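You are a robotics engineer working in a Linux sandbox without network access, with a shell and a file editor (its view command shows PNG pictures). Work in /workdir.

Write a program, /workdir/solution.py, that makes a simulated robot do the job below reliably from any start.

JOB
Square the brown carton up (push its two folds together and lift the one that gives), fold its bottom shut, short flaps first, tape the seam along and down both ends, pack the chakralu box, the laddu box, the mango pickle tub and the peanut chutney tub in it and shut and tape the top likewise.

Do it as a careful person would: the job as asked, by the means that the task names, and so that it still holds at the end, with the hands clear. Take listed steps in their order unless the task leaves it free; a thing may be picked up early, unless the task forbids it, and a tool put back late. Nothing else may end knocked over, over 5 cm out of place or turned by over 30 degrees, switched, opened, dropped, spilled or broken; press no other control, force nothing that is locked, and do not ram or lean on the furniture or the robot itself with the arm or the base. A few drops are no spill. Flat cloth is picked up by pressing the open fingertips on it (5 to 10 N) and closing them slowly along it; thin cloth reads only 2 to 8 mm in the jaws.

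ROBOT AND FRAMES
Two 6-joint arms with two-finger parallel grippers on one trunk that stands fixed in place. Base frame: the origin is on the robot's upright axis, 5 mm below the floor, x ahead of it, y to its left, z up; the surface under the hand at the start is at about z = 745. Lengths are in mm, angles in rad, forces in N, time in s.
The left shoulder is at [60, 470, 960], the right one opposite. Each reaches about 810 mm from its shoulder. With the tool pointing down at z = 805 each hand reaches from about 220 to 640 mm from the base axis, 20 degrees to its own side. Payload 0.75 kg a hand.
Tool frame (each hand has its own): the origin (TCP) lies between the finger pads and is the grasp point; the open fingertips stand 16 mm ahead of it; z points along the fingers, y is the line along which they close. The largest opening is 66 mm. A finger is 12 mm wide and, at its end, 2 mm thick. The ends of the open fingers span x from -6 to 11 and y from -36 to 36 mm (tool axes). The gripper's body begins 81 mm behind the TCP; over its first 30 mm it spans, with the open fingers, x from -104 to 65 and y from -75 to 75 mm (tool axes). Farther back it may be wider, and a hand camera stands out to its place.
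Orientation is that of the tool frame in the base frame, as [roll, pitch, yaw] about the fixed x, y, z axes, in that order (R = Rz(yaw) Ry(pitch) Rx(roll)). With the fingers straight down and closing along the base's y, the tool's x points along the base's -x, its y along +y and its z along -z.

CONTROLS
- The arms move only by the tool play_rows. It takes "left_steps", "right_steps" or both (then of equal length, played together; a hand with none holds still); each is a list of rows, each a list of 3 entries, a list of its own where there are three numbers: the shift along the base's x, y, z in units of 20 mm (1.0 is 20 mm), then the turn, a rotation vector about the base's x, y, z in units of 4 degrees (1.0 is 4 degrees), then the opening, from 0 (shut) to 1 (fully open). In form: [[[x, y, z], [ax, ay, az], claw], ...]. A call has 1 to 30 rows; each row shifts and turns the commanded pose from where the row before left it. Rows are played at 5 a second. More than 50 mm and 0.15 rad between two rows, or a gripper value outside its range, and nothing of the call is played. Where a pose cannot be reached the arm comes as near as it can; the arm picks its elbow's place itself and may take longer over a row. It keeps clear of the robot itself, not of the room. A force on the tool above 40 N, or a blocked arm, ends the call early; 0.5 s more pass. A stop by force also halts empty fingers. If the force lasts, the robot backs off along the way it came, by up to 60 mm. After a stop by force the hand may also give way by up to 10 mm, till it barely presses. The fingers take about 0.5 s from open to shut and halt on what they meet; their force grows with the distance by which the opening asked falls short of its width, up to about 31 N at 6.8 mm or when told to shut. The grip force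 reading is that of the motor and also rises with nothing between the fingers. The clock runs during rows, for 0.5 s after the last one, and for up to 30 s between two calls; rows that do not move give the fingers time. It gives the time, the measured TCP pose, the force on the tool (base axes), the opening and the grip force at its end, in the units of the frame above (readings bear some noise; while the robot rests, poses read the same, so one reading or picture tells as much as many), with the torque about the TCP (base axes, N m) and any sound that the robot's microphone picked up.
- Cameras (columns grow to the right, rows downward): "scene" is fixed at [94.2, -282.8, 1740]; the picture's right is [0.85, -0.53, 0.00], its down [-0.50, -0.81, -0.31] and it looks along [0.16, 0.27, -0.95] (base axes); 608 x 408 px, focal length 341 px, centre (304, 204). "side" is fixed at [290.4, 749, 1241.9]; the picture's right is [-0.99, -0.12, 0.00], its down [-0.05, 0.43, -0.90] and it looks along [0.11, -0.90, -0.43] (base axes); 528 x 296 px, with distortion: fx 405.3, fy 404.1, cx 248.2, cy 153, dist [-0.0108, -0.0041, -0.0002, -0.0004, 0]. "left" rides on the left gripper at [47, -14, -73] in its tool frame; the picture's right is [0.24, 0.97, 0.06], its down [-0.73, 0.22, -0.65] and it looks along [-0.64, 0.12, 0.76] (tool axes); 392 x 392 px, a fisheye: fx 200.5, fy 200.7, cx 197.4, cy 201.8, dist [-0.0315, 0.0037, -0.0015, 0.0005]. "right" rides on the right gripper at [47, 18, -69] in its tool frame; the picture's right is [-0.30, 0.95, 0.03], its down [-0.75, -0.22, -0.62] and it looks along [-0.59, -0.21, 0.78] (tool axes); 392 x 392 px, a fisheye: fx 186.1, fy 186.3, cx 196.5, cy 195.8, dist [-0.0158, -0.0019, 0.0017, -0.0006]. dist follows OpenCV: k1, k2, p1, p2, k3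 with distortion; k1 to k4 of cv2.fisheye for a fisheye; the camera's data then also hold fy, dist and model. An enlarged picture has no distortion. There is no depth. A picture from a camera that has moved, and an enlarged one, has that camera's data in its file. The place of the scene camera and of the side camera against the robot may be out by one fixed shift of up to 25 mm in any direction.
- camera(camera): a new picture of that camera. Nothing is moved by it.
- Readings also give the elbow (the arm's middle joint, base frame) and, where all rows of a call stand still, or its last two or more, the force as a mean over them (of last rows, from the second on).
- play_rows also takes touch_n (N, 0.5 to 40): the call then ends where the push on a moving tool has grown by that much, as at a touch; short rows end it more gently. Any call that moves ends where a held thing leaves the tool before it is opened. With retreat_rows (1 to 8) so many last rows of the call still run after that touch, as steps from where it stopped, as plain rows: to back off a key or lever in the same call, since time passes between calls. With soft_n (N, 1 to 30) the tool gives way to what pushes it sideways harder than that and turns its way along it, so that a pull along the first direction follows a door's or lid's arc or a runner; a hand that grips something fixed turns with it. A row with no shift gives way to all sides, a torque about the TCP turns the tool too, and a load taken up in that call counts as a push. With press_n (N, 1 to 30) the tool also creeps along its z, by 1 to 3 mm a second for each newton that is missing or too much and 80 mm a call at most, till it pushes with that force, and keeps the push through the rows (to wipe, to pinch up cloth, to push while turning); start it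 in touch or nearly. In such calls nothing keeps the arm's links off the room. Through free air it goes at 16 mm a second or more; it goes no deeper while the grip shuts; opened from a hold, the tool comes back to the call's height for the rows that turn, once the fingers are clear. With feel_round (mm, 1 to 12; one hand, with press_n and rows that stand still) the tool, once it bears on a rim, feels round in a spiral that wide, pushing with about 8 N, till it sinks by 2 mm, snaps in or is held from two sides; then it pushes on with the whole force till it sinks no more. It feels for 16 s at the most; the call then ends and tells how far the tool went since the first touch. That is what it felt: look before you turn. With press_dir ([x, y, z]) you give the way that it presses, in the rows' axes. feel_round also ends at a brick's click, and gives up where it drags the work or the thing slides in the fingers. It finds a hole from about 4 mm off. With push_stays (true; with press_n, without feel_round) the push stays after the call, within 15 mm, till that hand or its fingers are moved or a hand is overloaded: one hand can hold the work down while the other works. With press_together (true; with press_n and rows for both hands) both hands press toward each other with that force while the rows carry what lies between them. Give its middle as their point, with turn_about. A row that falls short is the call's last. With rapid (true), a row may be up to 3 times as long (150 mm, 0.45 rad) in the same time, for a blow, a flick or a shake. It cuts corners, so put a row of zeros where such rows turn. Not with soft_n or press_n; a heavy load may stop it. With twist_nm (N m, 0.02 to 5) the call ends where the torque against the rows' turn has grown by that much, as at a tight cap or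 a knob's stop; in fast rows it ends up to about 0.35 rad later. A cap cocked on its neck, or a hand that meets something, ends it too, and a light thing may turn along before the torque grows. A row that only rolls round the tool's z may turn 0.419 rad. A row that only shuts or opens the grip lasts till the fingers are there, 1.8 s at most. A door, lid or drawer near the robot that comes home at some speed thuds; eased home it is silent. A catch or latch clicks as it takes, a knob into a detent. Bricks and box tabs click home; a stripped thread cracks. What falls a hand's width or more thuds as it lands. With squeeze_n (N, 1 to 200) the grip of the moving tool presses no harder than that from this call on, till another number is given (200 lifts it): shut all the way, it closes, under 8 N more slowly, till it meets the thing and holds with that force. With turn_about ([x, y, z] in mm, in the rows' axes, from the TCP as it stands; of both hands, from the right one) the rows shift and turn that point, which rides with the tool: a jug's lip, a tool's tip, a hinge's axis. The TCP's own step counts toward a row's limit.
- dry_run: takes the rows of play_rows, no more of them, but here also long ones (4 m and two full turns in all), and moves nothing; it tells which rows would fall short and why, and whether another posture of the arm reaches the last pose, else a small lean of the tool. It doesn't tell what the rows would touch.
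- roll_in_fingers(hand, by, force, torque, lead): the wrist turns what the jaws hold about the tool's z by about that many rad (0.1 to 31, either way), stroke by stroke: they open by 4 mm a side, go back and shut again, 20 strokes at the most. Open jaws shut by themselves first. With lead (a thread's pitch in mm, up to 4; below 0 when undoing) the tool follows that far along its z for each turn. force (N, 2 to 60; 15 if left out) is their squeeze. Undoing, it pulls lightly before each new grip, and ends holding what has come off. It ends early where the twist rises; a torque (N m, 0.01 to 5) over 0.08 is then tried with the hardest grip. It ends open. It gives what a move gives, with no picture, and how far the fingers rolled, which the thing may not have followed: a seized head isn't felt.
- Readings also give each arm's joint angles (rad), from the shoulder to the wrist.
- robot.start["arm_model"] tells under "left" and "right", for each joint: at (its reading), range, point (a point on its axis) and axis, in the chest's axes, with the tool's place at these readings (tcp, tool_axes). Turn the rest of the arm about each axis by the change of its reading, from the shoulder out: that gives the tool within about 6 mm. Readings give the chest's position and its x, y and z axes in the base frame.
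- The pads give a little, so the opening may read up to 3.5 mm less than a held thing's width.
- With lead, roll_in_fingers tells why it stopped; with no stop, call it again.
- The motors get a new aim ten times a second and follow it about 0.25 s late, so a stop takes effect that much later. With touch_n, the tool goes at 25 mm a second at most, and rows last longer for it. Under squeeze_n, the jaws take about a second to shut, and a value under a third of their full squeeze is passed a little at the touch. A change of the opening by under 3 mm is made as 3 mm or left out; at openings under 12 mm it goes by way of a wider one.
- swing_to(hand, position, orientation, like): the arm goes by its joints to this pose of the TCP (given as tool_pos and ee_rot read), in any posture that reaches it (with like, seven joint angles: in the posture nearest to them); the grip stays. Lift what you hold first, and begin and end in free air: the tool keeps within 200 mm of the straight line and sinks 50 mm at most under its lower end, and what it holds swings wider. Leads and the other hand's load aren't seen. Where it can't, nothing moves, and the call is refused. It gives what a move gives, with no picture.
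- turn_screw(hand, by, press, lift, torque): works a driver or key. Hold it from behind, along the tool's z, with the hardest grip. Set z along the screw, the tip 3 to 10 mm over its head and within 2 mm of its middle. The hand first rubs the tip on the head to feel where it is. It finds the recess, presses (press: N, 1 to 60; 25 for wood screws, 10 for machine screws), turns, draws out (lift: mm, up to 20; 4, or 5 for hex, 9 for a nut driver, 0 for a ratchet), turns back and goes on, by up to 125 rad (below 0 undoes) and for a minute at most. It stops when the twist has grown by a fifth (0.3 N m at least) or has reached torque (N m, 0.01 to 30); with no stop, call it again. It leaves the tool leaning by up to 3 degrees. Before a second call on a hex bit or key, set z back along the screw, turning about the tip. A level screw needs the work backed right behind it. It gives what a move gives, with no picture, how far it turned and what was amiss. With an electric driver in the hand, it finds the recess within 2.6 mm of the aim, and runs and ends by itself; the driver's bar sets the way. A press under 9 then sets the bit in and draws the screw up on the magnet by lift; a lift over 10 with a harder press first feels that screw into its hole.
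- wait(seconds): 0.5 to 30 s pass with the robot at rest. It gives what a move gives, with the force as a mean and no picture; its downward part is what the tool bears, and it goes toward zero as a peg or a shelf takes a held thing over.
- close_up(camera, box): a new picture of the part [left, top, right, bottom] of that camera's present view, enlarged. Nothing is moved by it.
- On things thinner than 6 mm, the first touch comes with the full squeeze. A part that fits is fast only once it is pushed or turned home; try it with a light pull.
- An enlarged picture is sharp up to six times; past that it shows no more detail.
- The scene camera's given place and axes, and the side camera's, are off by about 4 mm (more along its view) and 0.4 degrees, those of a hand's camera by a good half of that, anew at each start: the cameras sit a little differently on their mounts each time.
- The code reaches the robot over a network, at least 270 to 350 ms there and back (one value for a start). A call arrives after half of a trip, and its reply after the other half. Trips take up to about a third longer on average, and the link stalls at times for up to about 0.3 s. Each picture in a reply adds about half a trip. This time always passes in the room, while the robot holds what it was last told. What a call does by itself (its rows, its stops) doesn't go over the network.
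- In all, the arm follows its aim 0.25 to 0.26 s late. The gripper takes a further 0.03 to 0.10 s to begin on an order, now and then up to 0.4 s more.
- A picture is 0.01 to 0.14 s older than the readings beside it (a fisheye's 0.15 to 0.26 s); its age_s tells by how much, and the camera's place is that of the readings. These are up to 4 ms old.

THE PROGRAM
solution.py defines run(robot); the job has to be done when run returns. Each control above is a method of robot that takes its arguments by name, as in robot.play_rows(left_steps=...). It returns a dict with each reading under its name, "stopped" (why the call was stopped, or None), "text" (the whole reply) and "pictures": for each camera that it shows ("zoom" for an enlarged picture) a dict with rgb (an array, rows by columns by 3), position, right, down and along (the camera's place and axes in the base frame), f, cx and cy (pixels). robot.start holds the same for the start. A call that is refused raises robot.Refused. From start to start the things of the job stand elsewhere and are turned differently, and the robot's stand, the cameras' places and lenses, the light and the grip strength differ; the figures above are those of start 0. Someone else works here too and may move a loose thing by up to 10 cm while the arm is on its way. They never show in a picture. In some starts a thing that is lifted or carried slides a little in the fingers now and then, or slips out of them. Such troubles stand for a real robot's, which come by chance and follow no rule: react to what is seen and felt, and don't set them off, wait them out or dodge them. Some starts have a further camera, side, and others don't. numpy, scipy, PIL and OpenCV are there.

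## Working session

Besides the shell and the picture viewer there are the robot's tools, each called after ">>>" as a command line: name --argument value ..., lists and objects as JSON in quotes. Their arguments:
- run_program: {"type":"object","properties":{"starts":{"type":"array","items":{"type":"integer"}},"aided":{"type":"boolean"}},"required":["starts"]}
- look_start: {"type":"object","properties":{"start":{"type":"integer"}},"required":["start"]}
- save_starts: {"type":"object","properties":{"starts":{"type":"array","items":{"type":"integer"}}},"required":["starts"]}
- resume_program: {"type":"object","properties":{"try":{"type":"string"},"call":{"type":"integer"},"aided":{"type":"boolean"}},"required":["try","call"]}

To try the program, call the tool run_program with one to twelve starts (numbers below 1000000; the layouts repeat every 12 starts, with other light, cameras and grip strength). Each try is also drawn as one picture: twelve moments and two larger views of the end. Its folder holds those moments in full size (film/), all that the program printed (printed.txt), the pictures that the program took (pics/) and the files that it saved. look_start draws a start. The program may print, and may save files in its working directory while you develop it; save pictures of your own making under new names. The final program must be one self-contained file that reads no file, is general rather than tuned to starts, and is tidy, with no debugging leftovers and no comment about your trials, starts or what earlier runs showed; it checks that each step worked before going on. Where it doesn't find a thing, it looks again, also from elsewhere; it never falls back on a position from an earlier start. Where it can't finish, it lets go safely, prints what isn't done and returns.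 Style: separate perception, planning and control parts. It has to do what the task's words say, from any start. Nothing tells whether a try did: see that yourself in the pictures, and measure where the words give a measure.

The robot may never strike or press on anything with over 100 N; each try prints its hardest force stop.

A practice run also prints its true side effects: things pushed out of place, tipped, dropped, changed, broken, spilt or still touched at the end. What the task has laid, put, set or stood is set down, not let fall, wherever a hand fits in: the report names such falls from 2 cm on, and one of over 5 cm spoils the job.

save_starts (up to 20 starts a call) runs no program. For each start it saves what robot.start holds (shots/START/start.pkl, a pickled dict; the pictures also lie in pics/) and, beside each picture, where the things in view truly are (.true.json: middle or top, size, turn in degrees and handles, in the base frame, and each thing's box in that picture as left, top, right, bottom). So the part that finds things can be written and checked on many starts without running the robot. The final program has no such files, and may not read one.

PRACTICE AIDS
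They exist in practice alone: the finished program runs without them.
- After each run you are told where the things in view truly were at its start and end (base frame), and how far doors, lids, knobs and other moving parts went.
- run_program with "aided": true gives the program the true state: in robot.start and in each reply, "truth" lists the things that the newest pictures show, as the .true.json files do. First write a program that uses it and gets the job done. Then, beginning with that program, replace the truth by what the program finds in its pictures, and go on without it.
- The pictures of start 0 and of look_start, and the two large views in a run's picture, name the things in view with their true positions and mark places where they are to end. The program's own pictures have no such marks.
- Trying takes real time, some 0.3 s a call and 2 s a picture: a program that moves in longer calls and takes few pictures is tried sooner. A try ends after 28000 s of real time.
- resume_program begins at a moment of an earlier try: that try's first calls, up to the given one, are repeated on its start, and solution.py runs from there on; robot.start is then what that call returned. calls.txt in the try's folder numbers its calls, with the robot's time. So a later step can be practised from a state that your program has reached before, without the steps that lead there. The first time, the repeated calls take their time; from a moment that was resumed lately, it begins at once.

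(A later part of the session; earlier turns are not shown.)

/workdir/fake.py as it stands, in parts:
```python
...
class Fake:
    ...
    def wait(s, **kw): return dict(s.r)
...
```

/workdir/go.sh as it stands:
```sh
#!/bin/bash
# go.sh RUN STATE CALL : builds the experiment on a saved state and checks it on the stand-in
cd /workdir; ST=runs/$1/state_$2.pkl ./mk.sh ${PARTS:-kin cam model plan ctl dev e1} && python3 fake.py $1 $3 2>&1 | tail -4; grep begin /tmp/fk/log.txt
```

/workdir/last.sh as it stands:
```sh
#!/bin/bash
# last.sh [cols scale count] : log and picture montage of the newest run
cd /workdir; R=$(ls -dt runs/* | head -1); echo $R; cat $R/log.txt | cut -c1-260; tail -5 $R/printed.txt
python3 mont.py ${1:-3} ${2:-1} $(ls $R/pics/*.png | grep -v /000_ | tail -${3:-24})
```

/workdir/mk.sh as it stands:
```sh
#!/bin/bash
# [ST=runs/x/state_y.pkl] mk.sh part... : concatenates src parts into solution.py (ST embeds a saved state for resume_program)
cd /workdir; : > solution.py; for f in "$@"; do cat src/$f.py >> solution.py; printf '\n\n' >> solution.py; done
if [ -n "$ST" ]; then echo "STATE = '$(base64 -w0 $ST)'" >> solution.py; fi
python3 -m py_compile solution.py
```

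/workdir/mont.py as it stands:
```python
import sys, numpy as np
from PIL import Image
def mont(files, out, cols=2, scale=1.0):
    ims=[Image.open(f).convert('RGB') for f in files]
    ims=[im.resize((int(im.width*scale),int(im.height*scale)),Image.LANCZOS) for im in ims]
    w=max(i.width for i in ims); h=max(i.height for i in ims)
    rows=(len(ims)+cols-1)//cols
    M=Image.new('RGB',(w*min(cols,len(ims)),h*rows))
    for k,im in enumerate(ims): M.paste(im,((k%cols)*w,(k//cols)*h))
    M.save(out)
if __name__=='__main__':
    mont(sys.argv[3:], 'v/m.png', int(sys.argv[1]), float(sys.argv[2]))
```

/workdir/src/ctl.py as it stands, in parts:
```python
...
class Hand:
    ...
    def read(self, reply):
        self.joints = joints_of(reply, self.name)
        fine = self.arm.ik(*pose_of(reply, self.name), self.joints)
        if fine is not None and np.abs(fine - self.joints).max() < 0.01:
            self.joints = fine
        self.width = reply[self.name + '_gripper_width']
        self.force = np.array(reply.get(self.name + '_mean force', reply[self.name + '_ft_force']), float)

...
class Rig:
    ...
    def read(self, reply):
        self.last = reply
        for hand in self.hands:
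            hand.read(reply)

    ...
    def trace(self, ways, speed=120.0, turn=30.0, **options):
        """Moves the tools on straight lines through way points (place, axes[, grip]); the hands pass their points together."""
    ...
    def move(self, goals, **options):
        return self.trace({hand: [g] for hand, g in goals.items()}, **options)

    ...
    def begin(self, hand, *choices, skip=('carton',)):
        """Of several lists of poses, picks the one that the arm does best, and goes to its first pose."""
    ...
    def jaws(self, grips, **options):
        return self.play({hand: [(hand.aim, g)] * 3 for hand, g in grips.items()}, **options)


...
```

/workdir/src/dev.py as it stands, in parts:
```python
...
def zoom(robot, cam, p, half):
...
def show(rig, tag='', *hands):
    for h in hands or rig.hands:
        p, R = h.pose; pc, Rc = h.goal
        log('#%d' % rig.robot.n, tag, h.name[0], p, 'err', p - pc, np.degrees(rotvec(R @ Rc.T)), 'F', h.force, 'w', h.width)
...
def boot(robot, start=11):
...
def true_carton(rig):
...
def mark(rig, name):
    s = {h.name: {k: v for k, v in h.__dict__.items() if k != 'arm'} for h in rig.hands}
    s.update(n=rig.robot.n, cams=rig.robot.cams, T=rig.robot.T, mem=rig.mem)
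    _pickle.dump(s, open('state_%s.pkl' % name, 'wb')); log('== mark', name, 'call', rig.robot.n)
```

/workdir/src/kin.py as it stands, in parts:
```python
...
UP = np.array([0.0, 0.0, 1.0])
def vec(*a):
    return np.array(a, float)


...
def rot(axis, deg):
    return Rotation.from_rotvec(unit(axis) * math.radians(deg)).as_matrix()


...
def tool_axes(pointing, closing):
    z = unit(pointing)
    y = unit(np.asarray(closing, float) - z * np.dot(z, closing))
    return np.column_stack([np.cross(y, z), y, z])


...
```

>>> resume_program --try "029_start11" --call 86 --aided true

```text
start 11: the program ran to its end; ended at 266 s after 21 calls; force stops 0; side effects: parcel back bottom is still touched; parcel front bottom is still touched; picture: runs/030_start11/film.png
truly, at the start (base frame, mm): brown carton middle [446.0, 51.0, 744.0], turned -79.0 degrees; chakralu box middle [569.0, 262.0, 762.0], turned -157.0 degrees; brown carton inside top [402.0, 43.0, 820.0], turned -79.0 degrees; laddu box middle [435.0, 315.0, 760.0], turned -155.0 degrees; mango pickle tub middle [531.0, -264.0, 761.0], turned -56.0 degrees; peanut chutney tub middle [350.0, -313.0, 761.0], turned -83.0 degrees; brown carton back bottom flap middle [386.0, -113.0, 753.0], turned to 0.0 degrees (shut 90.0, open 0.0); brown carton back wall middle [474.0, -96.0, 753.0], turned to 178.0 degrees (shut 90.0, open 0.0); brown carton left bottom flap middle [356.0, 70.0, 750.0], turned to 0.0 degrees (shut 90.0, open 0.0); brown carton front bottom flap middle [359.0, 35.0, 744.0], turned to 0.0 degrees (shut 90.0, open 0.0); brown carton left wall middle [440.0, 85.0, 750.0], turned to 2.0 degrees (shut 90.0, open 0.0); brown carton back top flap middle [561.0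, -80.0, 753.0], turned to 0.0 degrees (shut 90.0, open 0.0); brown carton left top flap middle [523.0, 101.0, 750.0], turned to 0.0 degrees (shut 90.0, open 0.0); brown carton front top flap middle [533.0, 67.0, 744.0], turned to 0.0 degrees (shut 90.0, open 0.0); red tape gun middle [482.0, -432.0, 771.0], turned -3.0 degrees
truly, at the end (base frame, mm): brown carton middle [381.0, -96.0, 868.0], turned -65.0 degrees; chakralu box middle [569.0, 262.0, 762.0], turned -157.0 degrees; brown carton inside top [451.0, -63.0, 911.0], turned -65.0 degrees; laddu box middle [435.0, 315.0, 760.0], turned -155.0 degrees; mango pickle tub middle [534.0, -264.0, 761.0], turned -56.0 degrees; peanut chutney tub middle [350.0, -313.0, 761.0], turned -83.0 degrees; brown carton left bottom flap middle [420.0, 2.0, 912.0], turned to 90.8 degrees (shut 90.0, open 0.0); brown carton front bottom flap middle [389.0, -92.0, 956.0], turned to 10.2 degrees (shut 90.0, open 0.0); brown carton left wall middle [404.0, 36.0, 866.0], turned to 88.8 degrees (shut 90.0, open 0.0); brown carton back bottom flap middle [488.0, -49.0, 916.0], turned to 90.4 degrees (shut 90.0, open 0.0); brown carton back wall middle [521.0, -34.0, 864.0], turned to 91.2 degrees (shut 90.0, open 0.0); brown carton right bottom flap middle [484.0, -131.0, 912.0], turned to 91.2 degrees (shut 90.0, open 0.0); brown carton left top flap middle [402.0, 35.0, 781.0], turned to 0.0 degrees (shut 90.0, open 0.0); brown carton back top flap middle [508.0, -40.0, 778.0], turned to 18.7 degrees (shut 90.0, open 0.0); brown carton front top flap middle [378.0, -98.0, 779.0], turned to -1.5 degrees (shut 90.0, open 0.0); brown carton right wall middle [499.0, -166.0, 866.0], turned to 88.8 degrees (shut 90.0, open 0.0)
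truly, parts that move: brown carton back bottom flap turns from 90 (shut) to 0 (open) degrees: 0 at the start, 0 to 90.6 on the way, 90.4 at the end; brown carton back wall turns from 90 (shut) to 0 (open) degrees: 178 at the start, 91.2 to 178 on the way, 91.2 at the end; brown carton left bottom flap turns from 90 (shut) to 0 (open) degrees: 0 at the start, 0 to 94.6 on the way, 90.8 at the end; brown carton front bottom flap turns from 90 (shut) to 0 (open) degrees: 0 at the start, 0 to 10.2 on the way, 10.2 at the end; brown carton left wall turns from 90 (shut) to 0 (open) degrees: 2 at the start, 2 to 88.8 on the way, 88.8 at the end; brown carton back top flap turns from 90 (shut) to 0 (open) degrees: 0 at the start, 0 to 18.7 on the way, 18.7 at the end; brown carton left top flap turns from 90 (shut) to 0 (open) degrees: 0 at the start, 0 to 0 on the way, 0 at the end; brown carton front top flap turns from 90 (shut) to 0 (open) degrees: 0 at the start, -2.4 to 0.9 on the way, -1.5 at the end
```

```bash
cd /workdir && ./last.sh 3 0.8 9
```

```text
runs/030_start11
    carton [426.5 -76.4 868. ] az -64.9 up [-0.0, -0.0, 1.0] skew 88.8 [[0, 91, 90, 91], [1, 0, 1, 0]] n 11 res 0.8
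#88  r [327.4 -86.6 995.3] err [ 0.4 -0.6  2.7] [-0.1 -0.2 -0.1] F [-7.1 -7.4 -1.3] w 0.0
    carton [426.5 -76.4 868. ] az -64.9 up [-0.0, -0.0, 1.0] skew 88.8 [[0, 91, 90, 91], [1, 0, 1, 0]] n 11 res 0.8
#90 0 r [329.9 -84.4 994.6] err [-0.6 -0.1  1.9] [-0.1 -0.1 -0. ] F [-7.8 -8.9 -2.2] w 0.0
    carton [426.8 -76.3 868. ] az -64.8 up [0.0, 0.0, 1.0] skew 88.8 [[1, 91, 90, 91], [1, 0, 1, 0]] n 11 res 0.7
#92 5 r [334.4 -82.7 994.9] err [-1.1 -0.7  2.1] [-0.2 -0.2 -0. ] F [-8.8 -7.4 -1.6] w 0.0
    carton [428.7 -75.4 868. ] az -64.8 up [0.0, 0.0, 1.0] skew 88.8 [[3, 91, 90, 91], [-1, 0, 2, 0]] n 11 res 0.7
#94 10 r [339.5 -80.1 994.9] err [-0.9 -0.4  2.3] [-0.1 -0.1 -0.1] F [-8.3 -7.7 -0.4] w 0.0
    carton [432.7 -73.5 867.9] az -64.9 up [-0.0, -0.0, 1.0] skew 88.8 [[3, 91, 90, 91], [-2, 0, 6, 0]] n 11 res 0.6
#96 15 r [345.  -78.5 994.4] err [-0.2 -1.1  2.6] [-0.2 -0.1 -0.1] F [-9.1 -7.5 -1. ] w 0.0
    carton [437.8 -71.3 867.8] az -64.9 up [0.0, -0.01, 1.0] skew 88.8 [[4, 91, 90, 91], [-2, 0, 9, 0]] n 11 res 0.7
#98 20 r [349.2 -75.8 992.4] err [-0.9 -0.6  1.9] [-0.2 -0.1 -0.1] F [-8.2 -8.2 -1.4] w 0.0
    carton [441.6 -69.5 867.6] az -64.8 up [0.0, -0.01, 1.0] skew 88.8 [[4, 91, 90, 91], [-2, 0, 12, 0]] n 11 res 0.7
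#100 25 r [353.6 -73.7 990.8] err [-1.1 -0.7  1.9] [-0.3 -0.1  0. ] F [-9.4 -6.9 -0.9] w 0.0
    carton [445.6 -67.6 866.9] az -64.9 up [0.0, -0.02, 1.0] skew 88.8 [[4, 91, 90, 91], [-2, 0, 15, 0]] n 11 res 0.7
#102 30 r [359.2 -72.1 989.3] err [ 0.  -1.3  2.6] [-0.3 -0.1 -0.1] F [-9.1 -8.1  0.1] w 0.0
    carton [450.1 -65.5 866.2] az -64.9 up [-0.0, -0.02, 1.0] skew 88.8 [[4, 91, 90, 91], [-2, 0, 18, 0]] n 11 res 0.8
#104 35 r [363.  -69.  987.6] err [-0.6 -0.2  3.4] [ 0.1 -0.1  0.3] F [-10.8  -8.9   0.2] w 0.0
    carton [450.9 -65.1 866.1] az -65.0 up [0.0, -0.03, 1.0] skew 88.8 [[7, 91, 90, 91], [-2, 0, 19, 0]] n 11 res 0.9
#106 40 r [365.2 -67.  984.4] err [-2.5 -0.2  3.2] [-0.1  0.1  0.5] F [-11.4  -8.9   1.1] w 0.0
    carton [451.1 -65.  866.1] az -64.8 up [0.0, -0.03, 1.0] skew 88.8 [[10, 91, 90, 91], [-2, 0, 19, 0]] n 11 res 0.7
```

View /workdir/v/m.png

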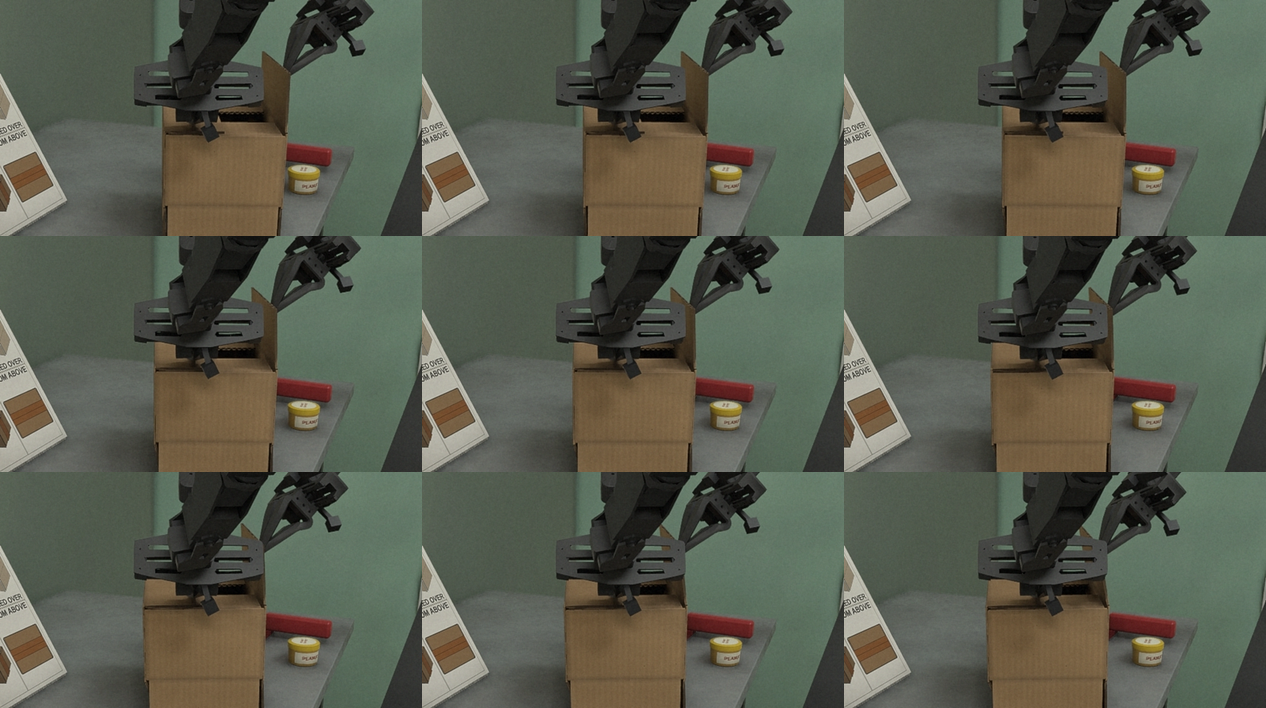

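```bash
cd /workdir
cat > src/e1.py <<'E'
def run(robot):
    robot, rig = boot(robot); L, Rt = rig.hands
    def look(cam='side'):
        zoom(robot, cam, vec(425, -70, 920), 170); return true_carton(rig)
    c, F = look('scene'); F = rot(UP, math.degrees(math.atan2(F[1, 0], F[0, 0])))
    def at(tip, pointing, closing, grip=0.0, flip=False):
        R = tool_axes(F @ vec(*pointing), F @ vec(*closing))
        if (R[2, 0] > 0) != flip: R = R @ rot(UP, 180)
        return c + F @ vec(*tip) - R @ vec(2.5, 0, 16), R, grip
    def near(a, gap=0, r=62):
        t = math.radians(a); g = 4.8 + gap
        return at((-80, -(76.8 - r * math.sin(t) + g * math.cos(t)), 50.5 + r * math.cos(t) + g * math.sin(t)), (0.8, np.interp(a, [0, 60], [0.25, 0]), -0.6), (0, 1, 0))
    def wedge(z, grip):
        return at((0, 27, z), (0, 0.05, -1), (1, 0, 0), grip)
    def brace(gap):
        return at((-30, -78.6 - 3 - gap, 35), (0.75, 0.45, -0.5), (1, 0, 0))
    def far(a, gap=0):
        t = math.radians(a); s = math.radians(max(a, 55)); g = 6.8 + gap
        return at((-30, 76.8 - 76 * math.sin(t) + 20 * math.sin(s) + g * math.cos(s), 50.5 + 76 * math.cos(t) - 20 * math.cos(s) + g * math.sin(s)), (0, 0.6, -0.8), (1, 0, 0), 1.0)
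    rig.begin(L, [near(0, 15)] + [near(a) for a in range(0, 91, 15)])
    rig.jaws({Rt: 0.55})
    rig.begin(Rt, [wedge(110, 0.55), wedge(30, 0.55)])
    rig.move({Rt: wedge(45, 0.55)}, speed=50); rig.jaws({Rt: 0.8}); rig.jaws({Rt: 1.0})
    rig.move({Rt: wedge(30, 1.0)}, speed=30); show(rig); look()
    rig.trace({L: [near(a) for a in range(0, 61, 10)]}, speed=40); show(rig); look()
    rig.trace({L: [near(70), near(80), near(90), near(90, -15)]}, speed=40); show(rig); look('scene')
    rig.jaws({Rt: 0.4}); rig.move({Rt: wedge(150, 0.4)}); rig.jaws({Rt: 1})
    rig.wait(8)
    rig.trace({L: [near(a) for a in (90, 75, 60, 45)] + [near(45, 20)]}, speed=40); look('scene')
    mark(rig, 'near')
    rig.begin(L, [brace(20), brace(0)], skip=()); rig.move({L: brace(0)}, speed=30)
    rig.begin(Rt, [far(0, 20)] + [far(a) for a in range(0, 91, 15)]); look('scene')
    rig.trace({Rt: [far(a, -min(a / 2, 8)) for a in range(0, 41, 10)]}, speed=40); show(rig); look()
    rig.trace({Rt: [far(a, -8) for a in range(50, 91, 10)] + [far(90, -20)]}, speed=40); show(rig); look('scene')
    rig.wait(10)
    rig.trace({Rt: [far(a) for a in (90, 75, 60, 45)] + [far(45, 25)], L: [brace(20)]}, speed=30); look('scene')
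    mark(rig, 'tent')
E
./go.sh 026_start11 short 68
```

```text
    ~~~~~~~~~^^^^^^^^^^^^^^^^^^^^^^^^^^^^^^^^^^^^^^^^^^^^^^^^^^^^^^^^
  File "solution.py", line 530, in begin
    raise Failed('the %s hand cannot reach %s' % (hand.name, np.round(choices[0][-1][0])))
Failed: the left hand cannot reach [378.   1. 935.]
```

```bash
cd /workdir && sed -i 's/(0.8, np.interp(a, \[0, 60\], \[0.25, 0\]), -0.6), (0, 1, 0))/(0.65, np.interp(a, [0, 90], [0.4, 0.2]), -0.7), (0, 1, 0))/; s/(0.75, 0.45, -0.5), (1, 0, 0))/(0.55, 0.5, -0.67), (0.7, -0.7, 0))/' src/e1.py && ./go.sh 026_start11 short 68
```

```text
    ~~~~~~~~~^^^^^^^^^^^^^^^^^^^^^^^^^^^^^^^^^^^^^^^^^
  File "solution.py", line 530, in begin
    raise Failed('the %s hand cannot reach %s' % (hand.name, np.round(choices[0][-1][0])))
Failed: the right hand cannot reach [455. -65. 914.]
begin left gap 15 [ 74.1  19.4  89.  -45.6  41.3  44.3]
```

```bash
cd /workdir && sed -i 's/(0, 0.05, -1), (1, 0, 0), grip)/(0, 0.2, -1), (1, 0, 0), grip, True)/; s/at((0, 27, z)/at((0, 40, z)/' src/e1.py && ./go.sh 026_start11 short 68
```

```text
fake ok
begin left gap 15 [ 74.1  19.4  89.  -45.6  41.3  44.3]
begin right gap 27 [  47.1   40.7   40.9   -4.4   88.  -157.2]
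begin left gap -4 [ 76.2  37.9  73.6 -52.3  48.2  83.7]
begin right gap 20 [ 50.7  40.1  43.9 -17.5  63.2  29.9]
```

```bash
cd /workdir && python3 - <<'E'
s=open('src/e1.py').read()
s=s.replace("at((0, 40, z), (0, 0.2, -1)","at((0, 15, z), (0, 0.1 + max(0, z - 45) / 600, -1)")
s=s.replace("""    rig.trace({L: [near(70), near(80), near(90), near(90, -15)]}, speed=40); show(rig); look('scene')
    rig.jaws({Rt: 0.4}); rig.move({Rt: wedge(150, 0.4)}); rig.jaws({Rt: 1})
""","""    rig.trace({L: [near(70), near(80), near(90)]}, speed=40); show(rig); look('scene')
    rig.jaws({Rt: 0.4}); rig.move({Rt: wedge(150, 0.4), L: near(90, -18)}); rig.jaws({Rt: 1}); look('scene')
""")
open('src/e1.py','w').write(s)
E
./go.sh 026_start11 short 68
```

```text
fake ok
begin left gap 15 [ 74.1  19.4  89.  -45.6  41.3  44.3]
begin right gap 52 [  48.3   33.    54.5   -4.8   81.7 -155.6]
begin left gap -4 [ 76.2  37.9  73.6 -52.3  48.2  83.7]
begin right gap 20 [ 50.7  40.1  43.9 -17.5  63.2  29.9]
```

>>> resume_program --try "026_start11" --call 68 --aided true

```text
start 11: the program ran to its end; ended at 284 s after 34 calls; force stops 0; side effects: none; picture: runs/031_start11/film.png
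truly, at the start (base frame, mm): brown carton middle [446.0, 51.0, 744.0], turned -79.0 degrees; chakralu box middle [569.0, 262.0, 762.0], turned -157.0 degrees; brown carton inside top [402.0, 43.0, 820.0], turned -79.0 degrees; laddu box middle [435.0, 315.0, 760.0], turned -155.0 degrees; mango pickle tub middle [531.0, -264.0, 761.0], turned -56.0 degrees; peanut chutney tub middle [350.0, -313.0, 761.0], turned -83.0 degrees; brown carton back bottom flap middle [386.0, -113.0, 753.0], turned to 0.0 degrees (shut 90.0, open 0.0); brown carton back wall middle [474.0, -96.0, 753.0], turned to 178.0 degrees (shut 90.0, open 0.0); brown carton left bottom flap middle [356.0, 70.0, 750.0], turned to 0.0 degrees (shut 90.0, open 0.0); brown carton front bottom flap middle [359.0, 35.0, 744.0], turned to 0.0 degrees (shut 90.0, open 0.0); brown carton left wall middle [440.0, 85.0, 750.0], turned to 2.0 degrees (shut 90.0, open 0.0); brown carton back top flap middle [561.0, -80.0, 753.0], turned to 0.0 degrees (shut 90.0, open 0.0); brown carton left top flap middle [523.0, 101.0, 750.0], turned to 0.0 degrees (shut 90.0, open 0.0); brown carton front top flap middle [533.0, 67.0, 744.0], turned to 0.0 degrees (shut 90.0, open 0.0); red tape gun middle [482.0, -432.0, 771.0], turned -3.0 degrees
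truly, at the end (base frame, mm): brown carton middle [377.0, -79.0, 868.0], turned -83.0 degrees; chakralu box middle [569.0, 262.0, 762.0], turned -157.0 degrees; brown carton inside top [453.0, -70.0, 913.0], turned -83.0 degrees; laddu box middle [435.0, 315.0, 760.0], turned -155.0 degrees; mango pickle tub middle [534.0, -264.0, 761.0], turned -56.0 degrees; peanut chutney tub middle [350.0, -313.0, 761.0], turned -83.0 degrees; brown carton front bottom flap middle [378.0, -79.0, 957.0], turned to 0.7 degrees (shut 90.0, open 0.0); brown carton back bottom flap middle [530.0, -67.0, 957.0], turned to -0.0 degrees (shut 90.0, open 0.0); brown carton left bottom flap middle [443.0, 1.0, 921.0], turned to 80.8 degrees (shut 90.0, open 0.0); brown carton front top flap middle [377.0, -79.0, 779.0], turned to -0.3 degrees (shut 90.0, open 0.0); brown carton right bottom flap middle [464.0, -146.0, 920.0], turned to 81.9 degrees (shut 90.0, open 0.0); brown carton left wall middle [440.0, 38.0, 868.0], turned to 87.5 degrees (shut 90.0, open 0.0); brown carton back wall middle [530.0, -67.0, 868.0], turned to 92.5 degrees (shut 90.0, open 0.0); brown carton right wall middle [467.0, -184.0, 868.0], turned to 87.5 degrees (shut 90.0, open 0.0); brown carton left top flap middle [440.0, 38.0, 783.0], turned to 0.0 degrees (shut 90.0, open 0.0); brown carton right top flap middle [467.0, -184.0, 783.0], turned to -0.0 degrees (shut 90.0, open 0.0)
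truly, parts that move: brown carton back bottom flap turns from 90 (shut) to 0 (open) degrees: 0 at the start, 0 to 0 on the way, -0 at the end; brown carton back wall turns from 90 (shut) to 0 (open) degrees: 178 at the start, 89.8 to 178 on the way, 92.5 at the end; brown carton left bottom flap turns from 90 (shut) to 0 (open) degrees: 0 at the start, 0 to 81.3 on the way, 80.8 at the end; brown carton front bottom flap turns from 90 (shut) to 0 (open) degrees: 0 at the start, 0 to 15.8 on the way, 0.7 at the end; brown carton left wall turns from 90 (shut) to 0 (open) degrees: 2 at the start, 2 to 90.1 on the way, 87.5 at the end; brown carton back top flap turns from 90 (shut) to 0 (open) degrees: 0 at the start, 0 to 7.5 on the way, 0.8 at the end; brown carton left top flap turns from 90 (shut) to 0 (open) degrees: 0 at the start, 0 to 0 on the way, 0 at the end; brown carton front top flap turns from 90 (shut) to 0 (open) degrees: 0 at the start, -3.7 to 0.2 on the way, -0.3 at the end
```

```bash
cd /workdir && ./last.sh 3 0.7 9
```

```text
runs/031_start11
    carton [428.5 -76.4 868.1] az -65.9 up [-0.0, 0.0, 1.0] skew 88.5 [[0, 82, 0, 81], [0, 0, 0, 0]] n 11 res 0.7
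begin left gap 15 [ 74.1  19.4  89.  -45.6  41.3  44.3]
begin right gap 52 [  48.3   33.    54.5   -4.8   81.7 -155.6]
#78  l [299.6 -38.  995. ] err [ 0.9 -0.1  1.9] [-0.6 -0.2  0.7] F [-3.3 11.5 -1.7] w 0.0
#78  r [441.8 -72.2 934.6] err [ 3.3 -0.3 20.9] [ 1.3 -1.3 -0.3] F [ 3.2  2.9 17.8] w 57.4
    carton [431.8 -76.  868.1] az -65.7 up [-0.0, -0.0, 1.0] skew 88.5 [[0, 78, 0, 77], [-2, 0, 3, 0]] n 11 res 0.9
#80  l [340.4 -28.1 989.2] err [-24.8 -20.4  22.5] [-3.  -0.9 -2.4] F [-14.   -8.2  16.5] w 0.0
#80  r [447.9 -72.7 933. ] err [ 9.4 -0.7 19.3] [ 2.1 -1.9 -3.5] F [ 8.   6.4 12.2] w 57.0
    carton [437.3 -76.2 868. ] az -65.9 up [-0.0, -0.0, 1.0] skew 90.1 [[15, 80, 0, 78], [-3, 0, 7, 0]] n 11 res 0.8
#82  l [339.2 -34.  972.5] err [-36.5 -31.3  36. ] [-4.4 -1.8 -4.2] F [-20.1 -10.5  23. ] w 0.0
#82  r [450.3 -74.5 932. ] err [11.8 -2.5 18.3] [ 2.1 -2.1 -3.9] F [ 8.5  7.  10.6] w 56.6
    carton [439.5 -77.5 867.9] az -66.5 up [0.0, -0.0, 1.0] skew 90.1 [[16, 80, 0, 78], [-4, 0, 8, 0]] n 11 res 0.8
    carton [466.9 -77.6 868. ] az -88.5 up [0.0, -0.0, 1.0] skew 88.1 [[1, 82, 0, 81], [-1, 0, 1, 0]] n 11 res 0.6
    carton [466.9 -77.5 868. ] az -88.5 up [0.0, -0.0, 1.0] skew 88.1 [[1, 82, 0, 81], [-1, 0, 1, 0]] n 11 res 0.6
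== mark near call 90
begin left gap 24 [ 76.2  37.9  73.6 -52.3  48.2  83.7]
begin right gap 16 [ 50.7  40.1  43.9 -17.5  63.2  29.9]
    carton [466.9 -77.5 868. ] az -88.5 up [-0.0, 0.0, 1.0] skew 88.1 [[1, 82, 0, 81], [-1, 0, 1, 0]] n 11 res 0.5
#96  l [333.5 -78.9 921.7] err [ 1.  -0.7  6. ] [-1.1 -0.5  0.7] F [  4.4 -16.8  -2.2] w 0.0
#96  r [449.9 -34.3 982.7] err [0.7 0.  4.1] [ 0.  -0.5 -0.4] F [10.8 13.4  1.1] w 65.5
    carton [466.9 -77.5 868. ] az -88.5 up [-0.0, 0.0, 1.0] skew 88.1 [[1, 82, 0, 81], [-1, 0, 1, 0]] n 11 res 0.5
#98 play_rows right hand out of reach, approached as far as the arm can: row 2 (row 2: the arm would meet the other arm; short by 4.0 mm and 0.0 rad)
#98  l [333.5 -78.9 921.7] err [ 1.  -0.7  6. ] [-1.1 -0.5  0.7] F [  3.7 -16.6  -3.3] w 0.0
#98  r [443.8 -36.8 979.4] err [0. 0. 0.] [0. 0. 0.] F [ 9.8 14.1  3.1] w 65.5
    carton [464.4 -78.  868.8] az -88.3 up [0.0, 0.01, 1.0] skew 88.1 [[1, 82, 0, 81], [0, 0, 1, 0]] n 11 res 0.7
    carton [453.6 -72.9 868. ] az -83.0 up [0.0, 0.0, 1.0] skew 87.5 [[1, 82, 0, 81], [0, 0, 1, 0]] n 11 res 0.5
== mark tent call 102
```

View /workdir/v/m.png

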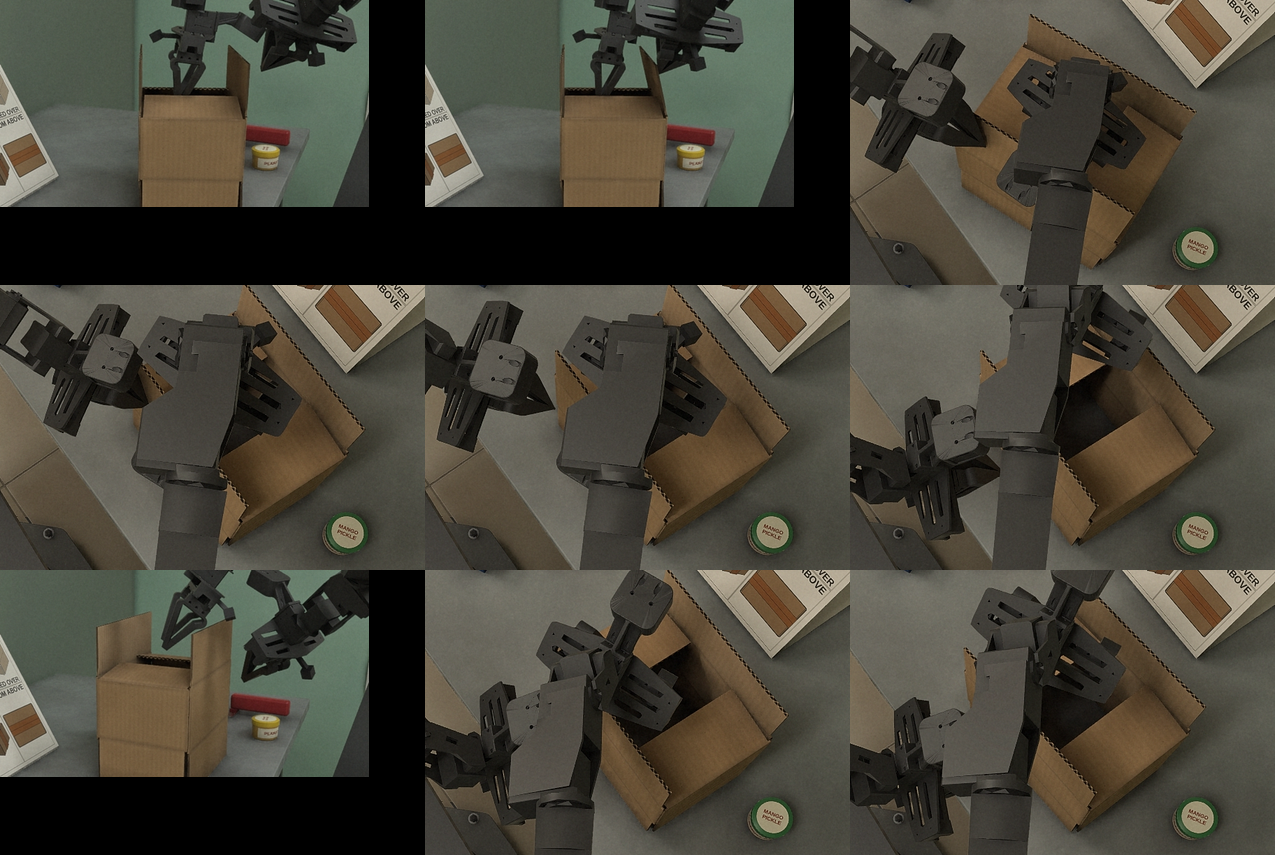

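```bash
cd /workdir && cut -c1-200 runs/027_start11/log.txt; sed -n '/^def run/,/^STATE/p' runs/027_start11/solution.py | cut -c1-220 | head -30; cut -c1-200 runs/026_start11/log.txt;  cut -c1-200 runs/025_start11/log.txt
```

```text
    carton [428.5 -76.4 868.1] az -65.9 up [-0.0, 0.0, 1.0] skew 88.5 [[0, 82, 0, 81], [0, 0, 0, 0]] n 11 res 0.7
begin left gap 11 [ 32.5  28.7  78.   57.   48.7 -70.6]
begin right gap 15 [ 59.7  -0.4 117.2 -12.5  14.   36.4]
#74  l [450.7  37.2 992.8] err [12.   9.2  6.6] [-0.3 -0.9  1.6] F [17.4 -4.9  0.2] w 0.0
#74  r [347.1 -45.7 992.5] err [-4.   1.1  5.7] [ 0.2 -0.4  0.4] F [-11.6 -10.9   2.8] w 0.0
    carton [450.5 -74.6 868.1] az -55.7 up [0.0, 0.0, 1.0] skew 89.9 [[21, 82, 18, 82], [0, 0, 1, 0]] n 11 res 0.9
#76  l [457.3  48.7 989.3] err [42.8 31.4 24. ] [-1.5 -2.8  5.3] F [27.7  6.4  6.7] w 0.0
#76  r [364.5 -31.7 983. ] err [-9.   5.1 17.1] [ 1.2 -1.   1.3] F [-20.6 -16.9  11.2] w 0.0
    carton [474.5 -61.4 869.5] az -49.9 up [0.02, -0.01, 1.0] skew 89.9 [[27, 83, 26, 83], [-2, 0, 12, 0]] n 11 res 0.7
#78  l [405.2  10.6 931.2] err [ 0.4 -2.4  6.3] [-0.5 -0.1 -0.1] F [ 2.2 -1.8  4.9] w 0.0
#78  r [383.5 -32.9 930.1] err [ 0.3 -0.5  4.6] [ 0.1 -0.4  0.2] F [ 0.2 -0.3  7.2] w 0.0
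    carton [499.9 -46.3 868. ] az -58.1 up [0.0, -0.0, 1.0] skew 89.9 [[16, 82, 19, 94], [-1, 0, 2, 0]] n 11 res 0.8
== mark long call 79
#82  l [411.4  13.6 927.6] err [ 6.6  0.7 10.6] [-1.1  0.1  1.3] F [4.  1.8 5.8] w 65.5
#82  r [384.1 -33.7 997.7] err [ 0.9 -1.3  2.3] [ 0.2 -0.   0. ] F [-0.2  0.2 -6.4] w 0.0
    carton [501.3  -9.  869.5] az -36.1 up [0.0, 0.01, 1.0] skew 88.6 [[5, 82, 10, 104], [4, 0, 1, 0]] n 11 res 0.7
== mark held call 83
def run(robot):
    robot, rig = boot(robot); L, Rt = rig.hands
    def look(cam='side'):
        zoom(robot, cam, vec(425, -70, 920), 170); return true_carton(rig)
    c, F = look('scene'); F = rot(UP, math.degrees(math.atan2(F[1, 0], F[0, 0])))
    def long(h, a, gap=0, flip=1, r=62):
        t = math.radians(a); g = 1.8 + 3 + gap; s = 1 if h is L else -1
        tip = vec(-80 if h is L else -65, s * (76.8 - r * math.sin(t) + g * math.cos(t)), 50.5 + r * math.cos(t) + g * math.sin(t))
        if h is L: R = tool_axes(F @ vec(0.8, np.interp(a, [0, 60], [-0.25, 0]), -0.6), F[:, 1])
        else: R = tool_axes(F @ vec(-0.4, 0.65, -0.65), flip * F[:, 0])
        if R[2, 0] > 0: R = R @ rot(UP, 180)
        return c + F @ tip - R @ vec(2.5, 0, 16), R, 0.0
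    for h in (L, Rt):
        rig.begin(h, [long(h, 0, 15)] + [long(h, a) for a in range(0, 91, 15)])
    rig.trace({h: [long(h, a) for a in range(0, 31, 10)] for h in rig.hands}, speed=40); show(rig); look('scene')
    if 0 < robot.T['front bottom flap']['now'] < 15: return
    rig.trace({h: [long(h, a) for a in range(40, 61, 10)] for h in rig.hands}, speed=40); show(rig); look('scene')
    rig.trace({h: [long(h, a) for a in range(70, 91, 10)] + [long(h, 90, -10)] for h in rig.hands}, speed=40); show(rig); look('scene')
    mark(rig, 'long')
    p, R, g = long(L, 90, -10)
    rig.trace({L: [(p, R @ rot(UP, -8), 0), (p, R @ rot(UP, -8), 0.3), (p, R @ rot(UP, -8), 0.6), (p, R @ rot(UP, -8), 1)]})
    rig.move({L: (p - UP * 8, R, 1)})
    rig.move({Rt: long(Rt, 90, 60)}); show(rig); look('scene')
    mark(rig, 'held')




STATE = 'gASVIBsAAAAAAAB9lCiMBGxlZnSUfZQojARuYW1llGgBjAZvZmZzZXSUjBZudW1weS5fY29yZS5tdWx0aWFycmF5lIwMX3JlY29uc3RydWN0lJOUjAVudW1weZSMB25kYXJyYXmUk5RLAIWUQwFilIeUUpQoSwFLBoWUaAiMBWR0eXBllJOUjAJmOJSJiIeUUpQoSwOMATyUTk5OSv/
    carton [426.9 -76.5 868.1] az -66.1 up [-0.0, 0.0, 1.0] skew 89.1 [[0, 68, 0, 67], [1, 0, 0, 0]] n 11 res 0.6
#53  l [393.3   5.4 912.2] err [ 1.4 -3.2  8.1] [-0.4 -0.8  0.7] F [-5.4  7.8  1.8] w 0.0
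#53  r [ 462.  -157.5  913. ] err [0.2 4.1 8.9] [ 0.8 -0.8  0.2] F [0.9 2.5 8. ] w 0.0
    carton [426.5 -76.6 868. ] az -66.1 up [-0.0, 0.0, 1.0] skew 89.1 [[0, 129, 0, 124], [1, 0, 0, 0]] n 11 res 0.7
    carton [426.5 -76.6 868.1] az -66.1 up [-0.0, 0.0, 1.0] skew 89.1 [[0, 129, 0, 124], [1, 0, 0, 0]] n 11 res 0.6
    carton [427.  -77.2 868.1] az -66.2 up [0.0, 0.0, 1.0] skew 89.0 [[0, 78, 0, 74], [1, 0, 0, 0]] n 11 res 0.7
#59  l [389.8  12.5 911.3] err [ 2.3 -6.2 15. ] [-1.4 -1.4  0.4] F [ 12.7 -19.3   3.7] w 0.0
#59  r [ 463.2 -160.6  908.9] err [-3.1 11.  12.6] [ 1.3 -0.6  0.3] F [ 5.6 10.5 14.9] w 0.0
    carton [427.5 -76.6 868.1] az -65.9 up [-0.0, 0.0, 1.0] skew 88.7 [[0, 136, 0, 135], [1, 0, 0, 0]] n 11 res 0.8
    carton [427.9 -77.  868. ] az -65.8 up [-0.0, -0.0, 1.0] skew 88.7 [[0, 80, 0, 78], [1, 0, 0, 0]] n 11 res 0.6
#63  l [389.4  12.6 911.5] err [ 2.  -6.1 15.2] [-1.5 -1.5  0.3] F [ 13.6 -20.4   2.3] w 0.0
#63  r [ 463.3 -160.2  908.7] err [-2.9 11.4 12.4] [ 1.5 -0.7  0.4] F [ 5.1 10.  17.1] w 0.0
    carton [428.5 -76.1 868.1] az -65.8 up [0.0, 0.0, 1.0] skew 88.6 [[0, 136, 0, 135], [0, 0, 0, 0]] n 11 res 0.7
    carton [428.6 -76.1 868.1] az -65.7 up [0.0, 0.0, 1.0] skew 88.6 [[0, 136, 0, 135], [0, 0, 0, 0]] n 11 res 0.6
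    carton [428.5 -76.4 868.1] az -65.9 up [-0.0, 0.0, 1.0] skew 88.5 [[0, 82, 0, 81], [0, 0, 0, 0]] n 11 res 0.7
== mark short call 68
    carton [426.9 -76.5 868.1] az -66.1 up [-0.0, 0.0, 1.0] skew 89.1 [[0, 68, 0, 67], [1, 0, 0, 0]] n 11 res 0.6
begin left gap 11 [ 32.5  28.6  78.2  57.   48.8 -70.8]
begin right gap 15 [ 60.   -0.5 117.3 -14.3  14.1  38.6]
#56  l [467.2  52.2 995.7] err [29.8 24.2  9.5] [ 0.1 -1.6  3.6] F [24.6  3.1  1.2] w 0.0
#56  r [339.5 -46.5 985.7] err [-10.1   0.1  -1.1] [-0.8  0.4  0.7] F [-19.3 -19.4   2.5] w 0.0
    carton [468.1 -66.5 868.1] az -49.9 up [0.0, 0.0, 1.0] skew 89.9 [[7, 68, 7, 67], [-1, 0, 2, 0]] n 11 res 0.7
#58 play_rows stops so far: 1 | stopped in row 6 (left hand): the arm was blocked (hand on something outside); the commanded pose is now the measured one
#58  l [484.   76.2 994.3] err [0. 0. 0.] [0. 0. 0.] F [ 3.6 -1.3  1.1] w 0.0
#58  r [362.9 -40.1 965.1] err [0. 0. 0.] [0. 0. 0.] F [ 6.3  5.2 -1.6] w 0.0
    carton [500.5 -47.3 870.2] az -40.8 up [0.0, -0.03, 1.0] skew 89.8 [[3, 68, 4, 67], [0, 0, 4, 0]] n 11 res 0.8
#60 play_rows stops so far: 2 | stopped in row 16 (left hand): the arm was blocked (hand on something outside); the commanded pose is now the measured one
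#60  l [478.5  69.4 991.8] err [0. 0. 0.] [0. 0. 0.] F [ 0.7 -0.3 -0.6] w 0.0
#60  r [368.1 -36.6 967.2] err [0. 0. 0.] [0. 0. 0.] F [1.9 2.  1.8] w 0.0
    carton [507.4 -48.4 868.1] az -36.5 up [-0.0, -0.0, 1.0] skew 90.0 [[6, 68, 6, 67], [-1, 0, 5, 0]] n 11 res 0.7
== mark long call 61
#62 play_rows stops so far: 2
#63 play_rows stops so far: 2
#64 play_rows stops so far: 2
#64  l [403.7  10.2 932.1] err [ 0.3 -2.8 15.1] [-1.6 -0.3  0.4] F [ 1.6 -0.5  2.8] w 65.9
#64  r [ 382.9  -32.5 1010.3] err [ 1.2 -0.1 14.8] [ 1.  -1.  -0.3] F [ 1.9 -0.3 -7. ] w 0.0
    carton [ 515.3 -113.   868. ] az 6.3 up [-0.0, 0.0, 1.0] skew 89.0 [[1, 68, 1, 67], [1, 0, 0, 0]] n 11 res 0.6
== mark held call 65
```

```bash
cd /workdir
cat > src/e1.py <<'E'
def run(robot):
    robot, rig = boot(robot); L, Rt = rig.hands
    def look(cam='side'):
        zoom(robot, cam, vec(425, -70, 920), 170); return true_carton(rig)
    c, F = look('scene'); F = rot(UP, math.degrees(math.atan2(F[1, 0], F[0, 0])))
    def at(tip, pointing, closing, grip=0.0, flip=False):
        R = tool_axes(F @ vec(*pointing), F @ vec(*closing))
        if (R[2, 0] > 0) != flip: R = R @ rot(UP, 180)
        return c + F @ vec(*tip) - R @ vec(2.5, 0, 16), R, grip
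    def arc(a, gap, r=62):
        t = math.radians(a); g = 4.8 + gap
        return 76.8 - r * math.sin(t) + g * math.cos(t), 50.5 + r * math.cos(t) + g * math.sin(t)
    def far(a, gap=0):
        v, z = arc(a, gap); return at((-80, v, z), (0.8, np.interp(a, [0, 60], [-0.25, 0]), -0.6), (0, 1, 0))
    def near(a, gap=0):
        v, z = arc(a, gap + 2); return at((-45, -v, z), (-0.05, 0.6, -0.8), (1, 0, 0), 1.0)
    def wedge(z, grip):
        return at((0, -27, z), (0, 0.1, -1), (1, 0, 0), grip, True)
    def brace(gap):
        return at((-50, 78.6 + 3 + gap, 40), (0.72, -0.4, -0.55), (0, 1, 0))
    rig.begin(L, [far(0, 15)] + [far(a) for a in range(0, 91, 15)])
    rig.jaws({Rt: 0.72})
    rig.begin(Rt, [wedge(110, 0.72), wedge(30, 0.72)])
    rig.move({Rt: wedge(40, 0.72)}, speed=50); show(rig, '', Rt); look()
    rig.move({Rt: wedge(30, 0.8)}, speed=15); show(rig, '', Rt); look()
    rig.move({Rt: wedge(24, 0.87)}, speed=10); show(rig, '', Rt); look()
    rig.move({Rt: wedge(26, 1.0)}, speed=3); show(rig, '', Rt); look()
    rig.trace({L: [far(a) for a in range(0, 61, 10)]}, speed=40); show(rig); look('scene')
    if 0 < robot.T['back bottom flap']['now'] < 35: return
    rig.trace({L: [far(70), far(80), far(90), far(90, -15)]}, speed=40); show(rig); look('scene')
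    rig.jaws({Rt: 0.4}); rig.move({Rt: wedge(150, 0.4)}); rig.jaws({Rt: 1})
    rig.begin(Rt, [near(0, 15)] + [near(a) for a in range(0, 91, 15)])
    rig.trace({L: [far(a) for a in (90, 75, 60, 45)] + [far(45, 20)]}, speed=40); c, F = look('scene')
    mark(rig, 'far')
    rig.begin(L, [brace(20), brace(0)], skip=()); rig.move({L: brace(0)}, speed=30)
    rig.trace({Rt: [near(a) for a in range(0, 21, 10)]}, speed=40); show(rig); look()
    rig.trace({Rt: [near(a) for a in range(30, 51, 10)]}, speed=40); show(rig); look('scene')
    rig.trace({Rt: [near(a) for a in range(60, 91, 10)] + [near(90, -15)]}, speed=40); show(rig); look('scene')
    rig.wait(10)
    rig.trace({Rt: [near(a) for a in (90, 75, 60, 45)] + [near(45, 25)], L: [brace(20)]}, speed=30); look('scene')
    mark(rig, 'tent')
E
./go.sh 026_start11 short 68
```

```text
fake ok
begin left gap 11 [ 32.5  28.7  78.   57.   48.7 -70.6]
begin right gap 30 [  49.2   28.5   61.5   -2.4   84.9 -154.8]
begin right gap 16 [ 65.9   4.5 104.3 -31.1  44.6  58.1]
begin left gap -0 [ 31.3  45.5  63.4  61.4  58.  -75.3]
```

>>> resume_program --try "026_start11" --call 68 --aided true

```text
start 11: the program ran to its end; ended at 272 s after 36 calls; force stops 0; side effects: none; picture: runs/032_start11/film.png
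truly, at the start (base frame, mm): brown carton middle [446.0, 51.0, 744.0], turned -79.0 degrees; chakralu box middle [569.0, 262.0, 762.0], turned -157.0 degrees; brown carton inside top [402.0, 43.0, 820.0], turned -79.0 degrees; laddu box middle [435.0, 315.0, 760.0], turned -155.0 degrees; mango pickle tub middle [531.0, -264.0, 761.0], turned -56.0 degrees; peanut chutney tub middle [350.0, -313.0, 761.0], turned -83.0 degrees; brown carton back bottom flap middle [386.0, -113.0, 753.0], turned to 0.0 degrees (shut 90.0, open 0.0); brown carton back wall middle [474.0, -96.0, 753.0], turned to 178.0 degrees (shut 90.0, open 0.0); brown carton left bottom flap middle [356.0, 70.0, 750.0], turned to 0.0 degrees (shut 90.0, open 0.0); brown carton front bottom flap middle [359.0, 35.0, 744.0], turned to 0.0 degrees (shut 90.0, open 0.0); brown carton left wall middle [440.0, 85.0, 750.0], turned to 2.0 degrees (shut 90.0, open 0.0); brown carton back top flap middle [561.0, -80.0, 753.0], turned to 0.0 degrees (shut 90.0, open 0.0); brown carton left top flap middle [523.0, 101.0, 750.0], turned to 0.0 degrees (shut 90.0, open 0.0); brown carton front top flap middle [533.0, 67.0, 744.0], turned to 0.0 degrees (shut 90.0, open 0.0); red tape gun middle [482.0, -432.0, 771.0], turned -3.0 degrees
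truly, at the end (base frame, mm): brown carton middle [388.0, -112.0, 868.0], turned -55.0 degrees; chakralu box middle [569.0, 262.0, 762.0], turned -157.0 degrees; brown carton inside top [450.0, -68.0, 913.0], turned -55.0 degrees; laddu box middle [435.0, 315.0, 760.0], turned -155.0 degrees; mango pickle tub middle [534.0, -264.0, 761.0], turned -56.0 degrees; peanut chutney tub middle [350.0, -313.0, 761.0], turned -83.0 degrees; brown carton back bottom flap middle [492.0, -46.0, 942.0], turned to 52.4 degrees (shut 90.0, open 0.0); brown carton back wall middle [516.0, -28.0, 868.0], turned to 92.2 degrees (shut 90.0, open 0.0); brown carton front bottom flap middle [413.0, -95.0, 942.0], turned to 53.0 degrees (shut 90.0, open 0.0); brown carton left bottom flap middle [409.0, -11.0, 916.0], turned to 88.7 degrees (shut 90.0, open 0.0); brown carton left wall middle [388.0, 21.0, 868.0], turned to 87.8 degrees (shut 90.0, open 0.0); brown carton back top flap middle [515.0, -30.0, 779.0], turned to 3.0 degrees (shut 90.0, open 0.0); brown carton right bottom flap middle [496.0, -130.0, 916.0], turned to 88.7 degrees (shut 90.0, open 0.0); brown carton left top flap middle [388.0, 21.0, 783.0], turned to 0.4 degrees (shut 90.0, open 0.0); brown carton right wall middle [516.0, -162.0, 868.0], turned to 87.8 degrees (shut 90.0, open 0.0); brown carton front top flap middle [388.0, -112.0, 779.0], turned to 0.7 degrees (shut 90.0, open 0.0)
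truly, parts that move: brown carton back bottom flap turns from 90 (shut) to 0 (open) degrees: 0 at the start, 0 to 90.3 on the way, 52.4 at the end; brown carton back wall turns from 90 (shut) to 0 (open) degrees: 178 at the start, 91.1 to 178 on the way, 92.2 at the end; brown carton left bottom flap turns from 90 (shut) to 0 (open) degrees: 0 at the start, 0 to 90 on the way, 88.7 at the end; brown carton front bottom flap turns from 90 (shut) to 0 (open) degrees: 0 at the start, -0.1 to 90.3 on the way, 53 at the end; brown carton left wall turns from 90 (shut) to 0 (open) degrees: 2 at the start, 2 to 88.8 on the way, 87.8 at the end; brown carton back top flap turns from 90 (shut) to 0 (open) degrees: 0 at the start, 0 to 12.9 on the way, 3 at the end; brown carton left top flap turns from 90 (shut) to 0 (open) degrees: 0 at the start, 0 to 0.4 on the way, 0.4 at the end; brown carton front top flap turns from 90 (shut) to 0 (open) degrees: 0 at the start, 0 to 1.6 on the way, 0.7 at the end
```

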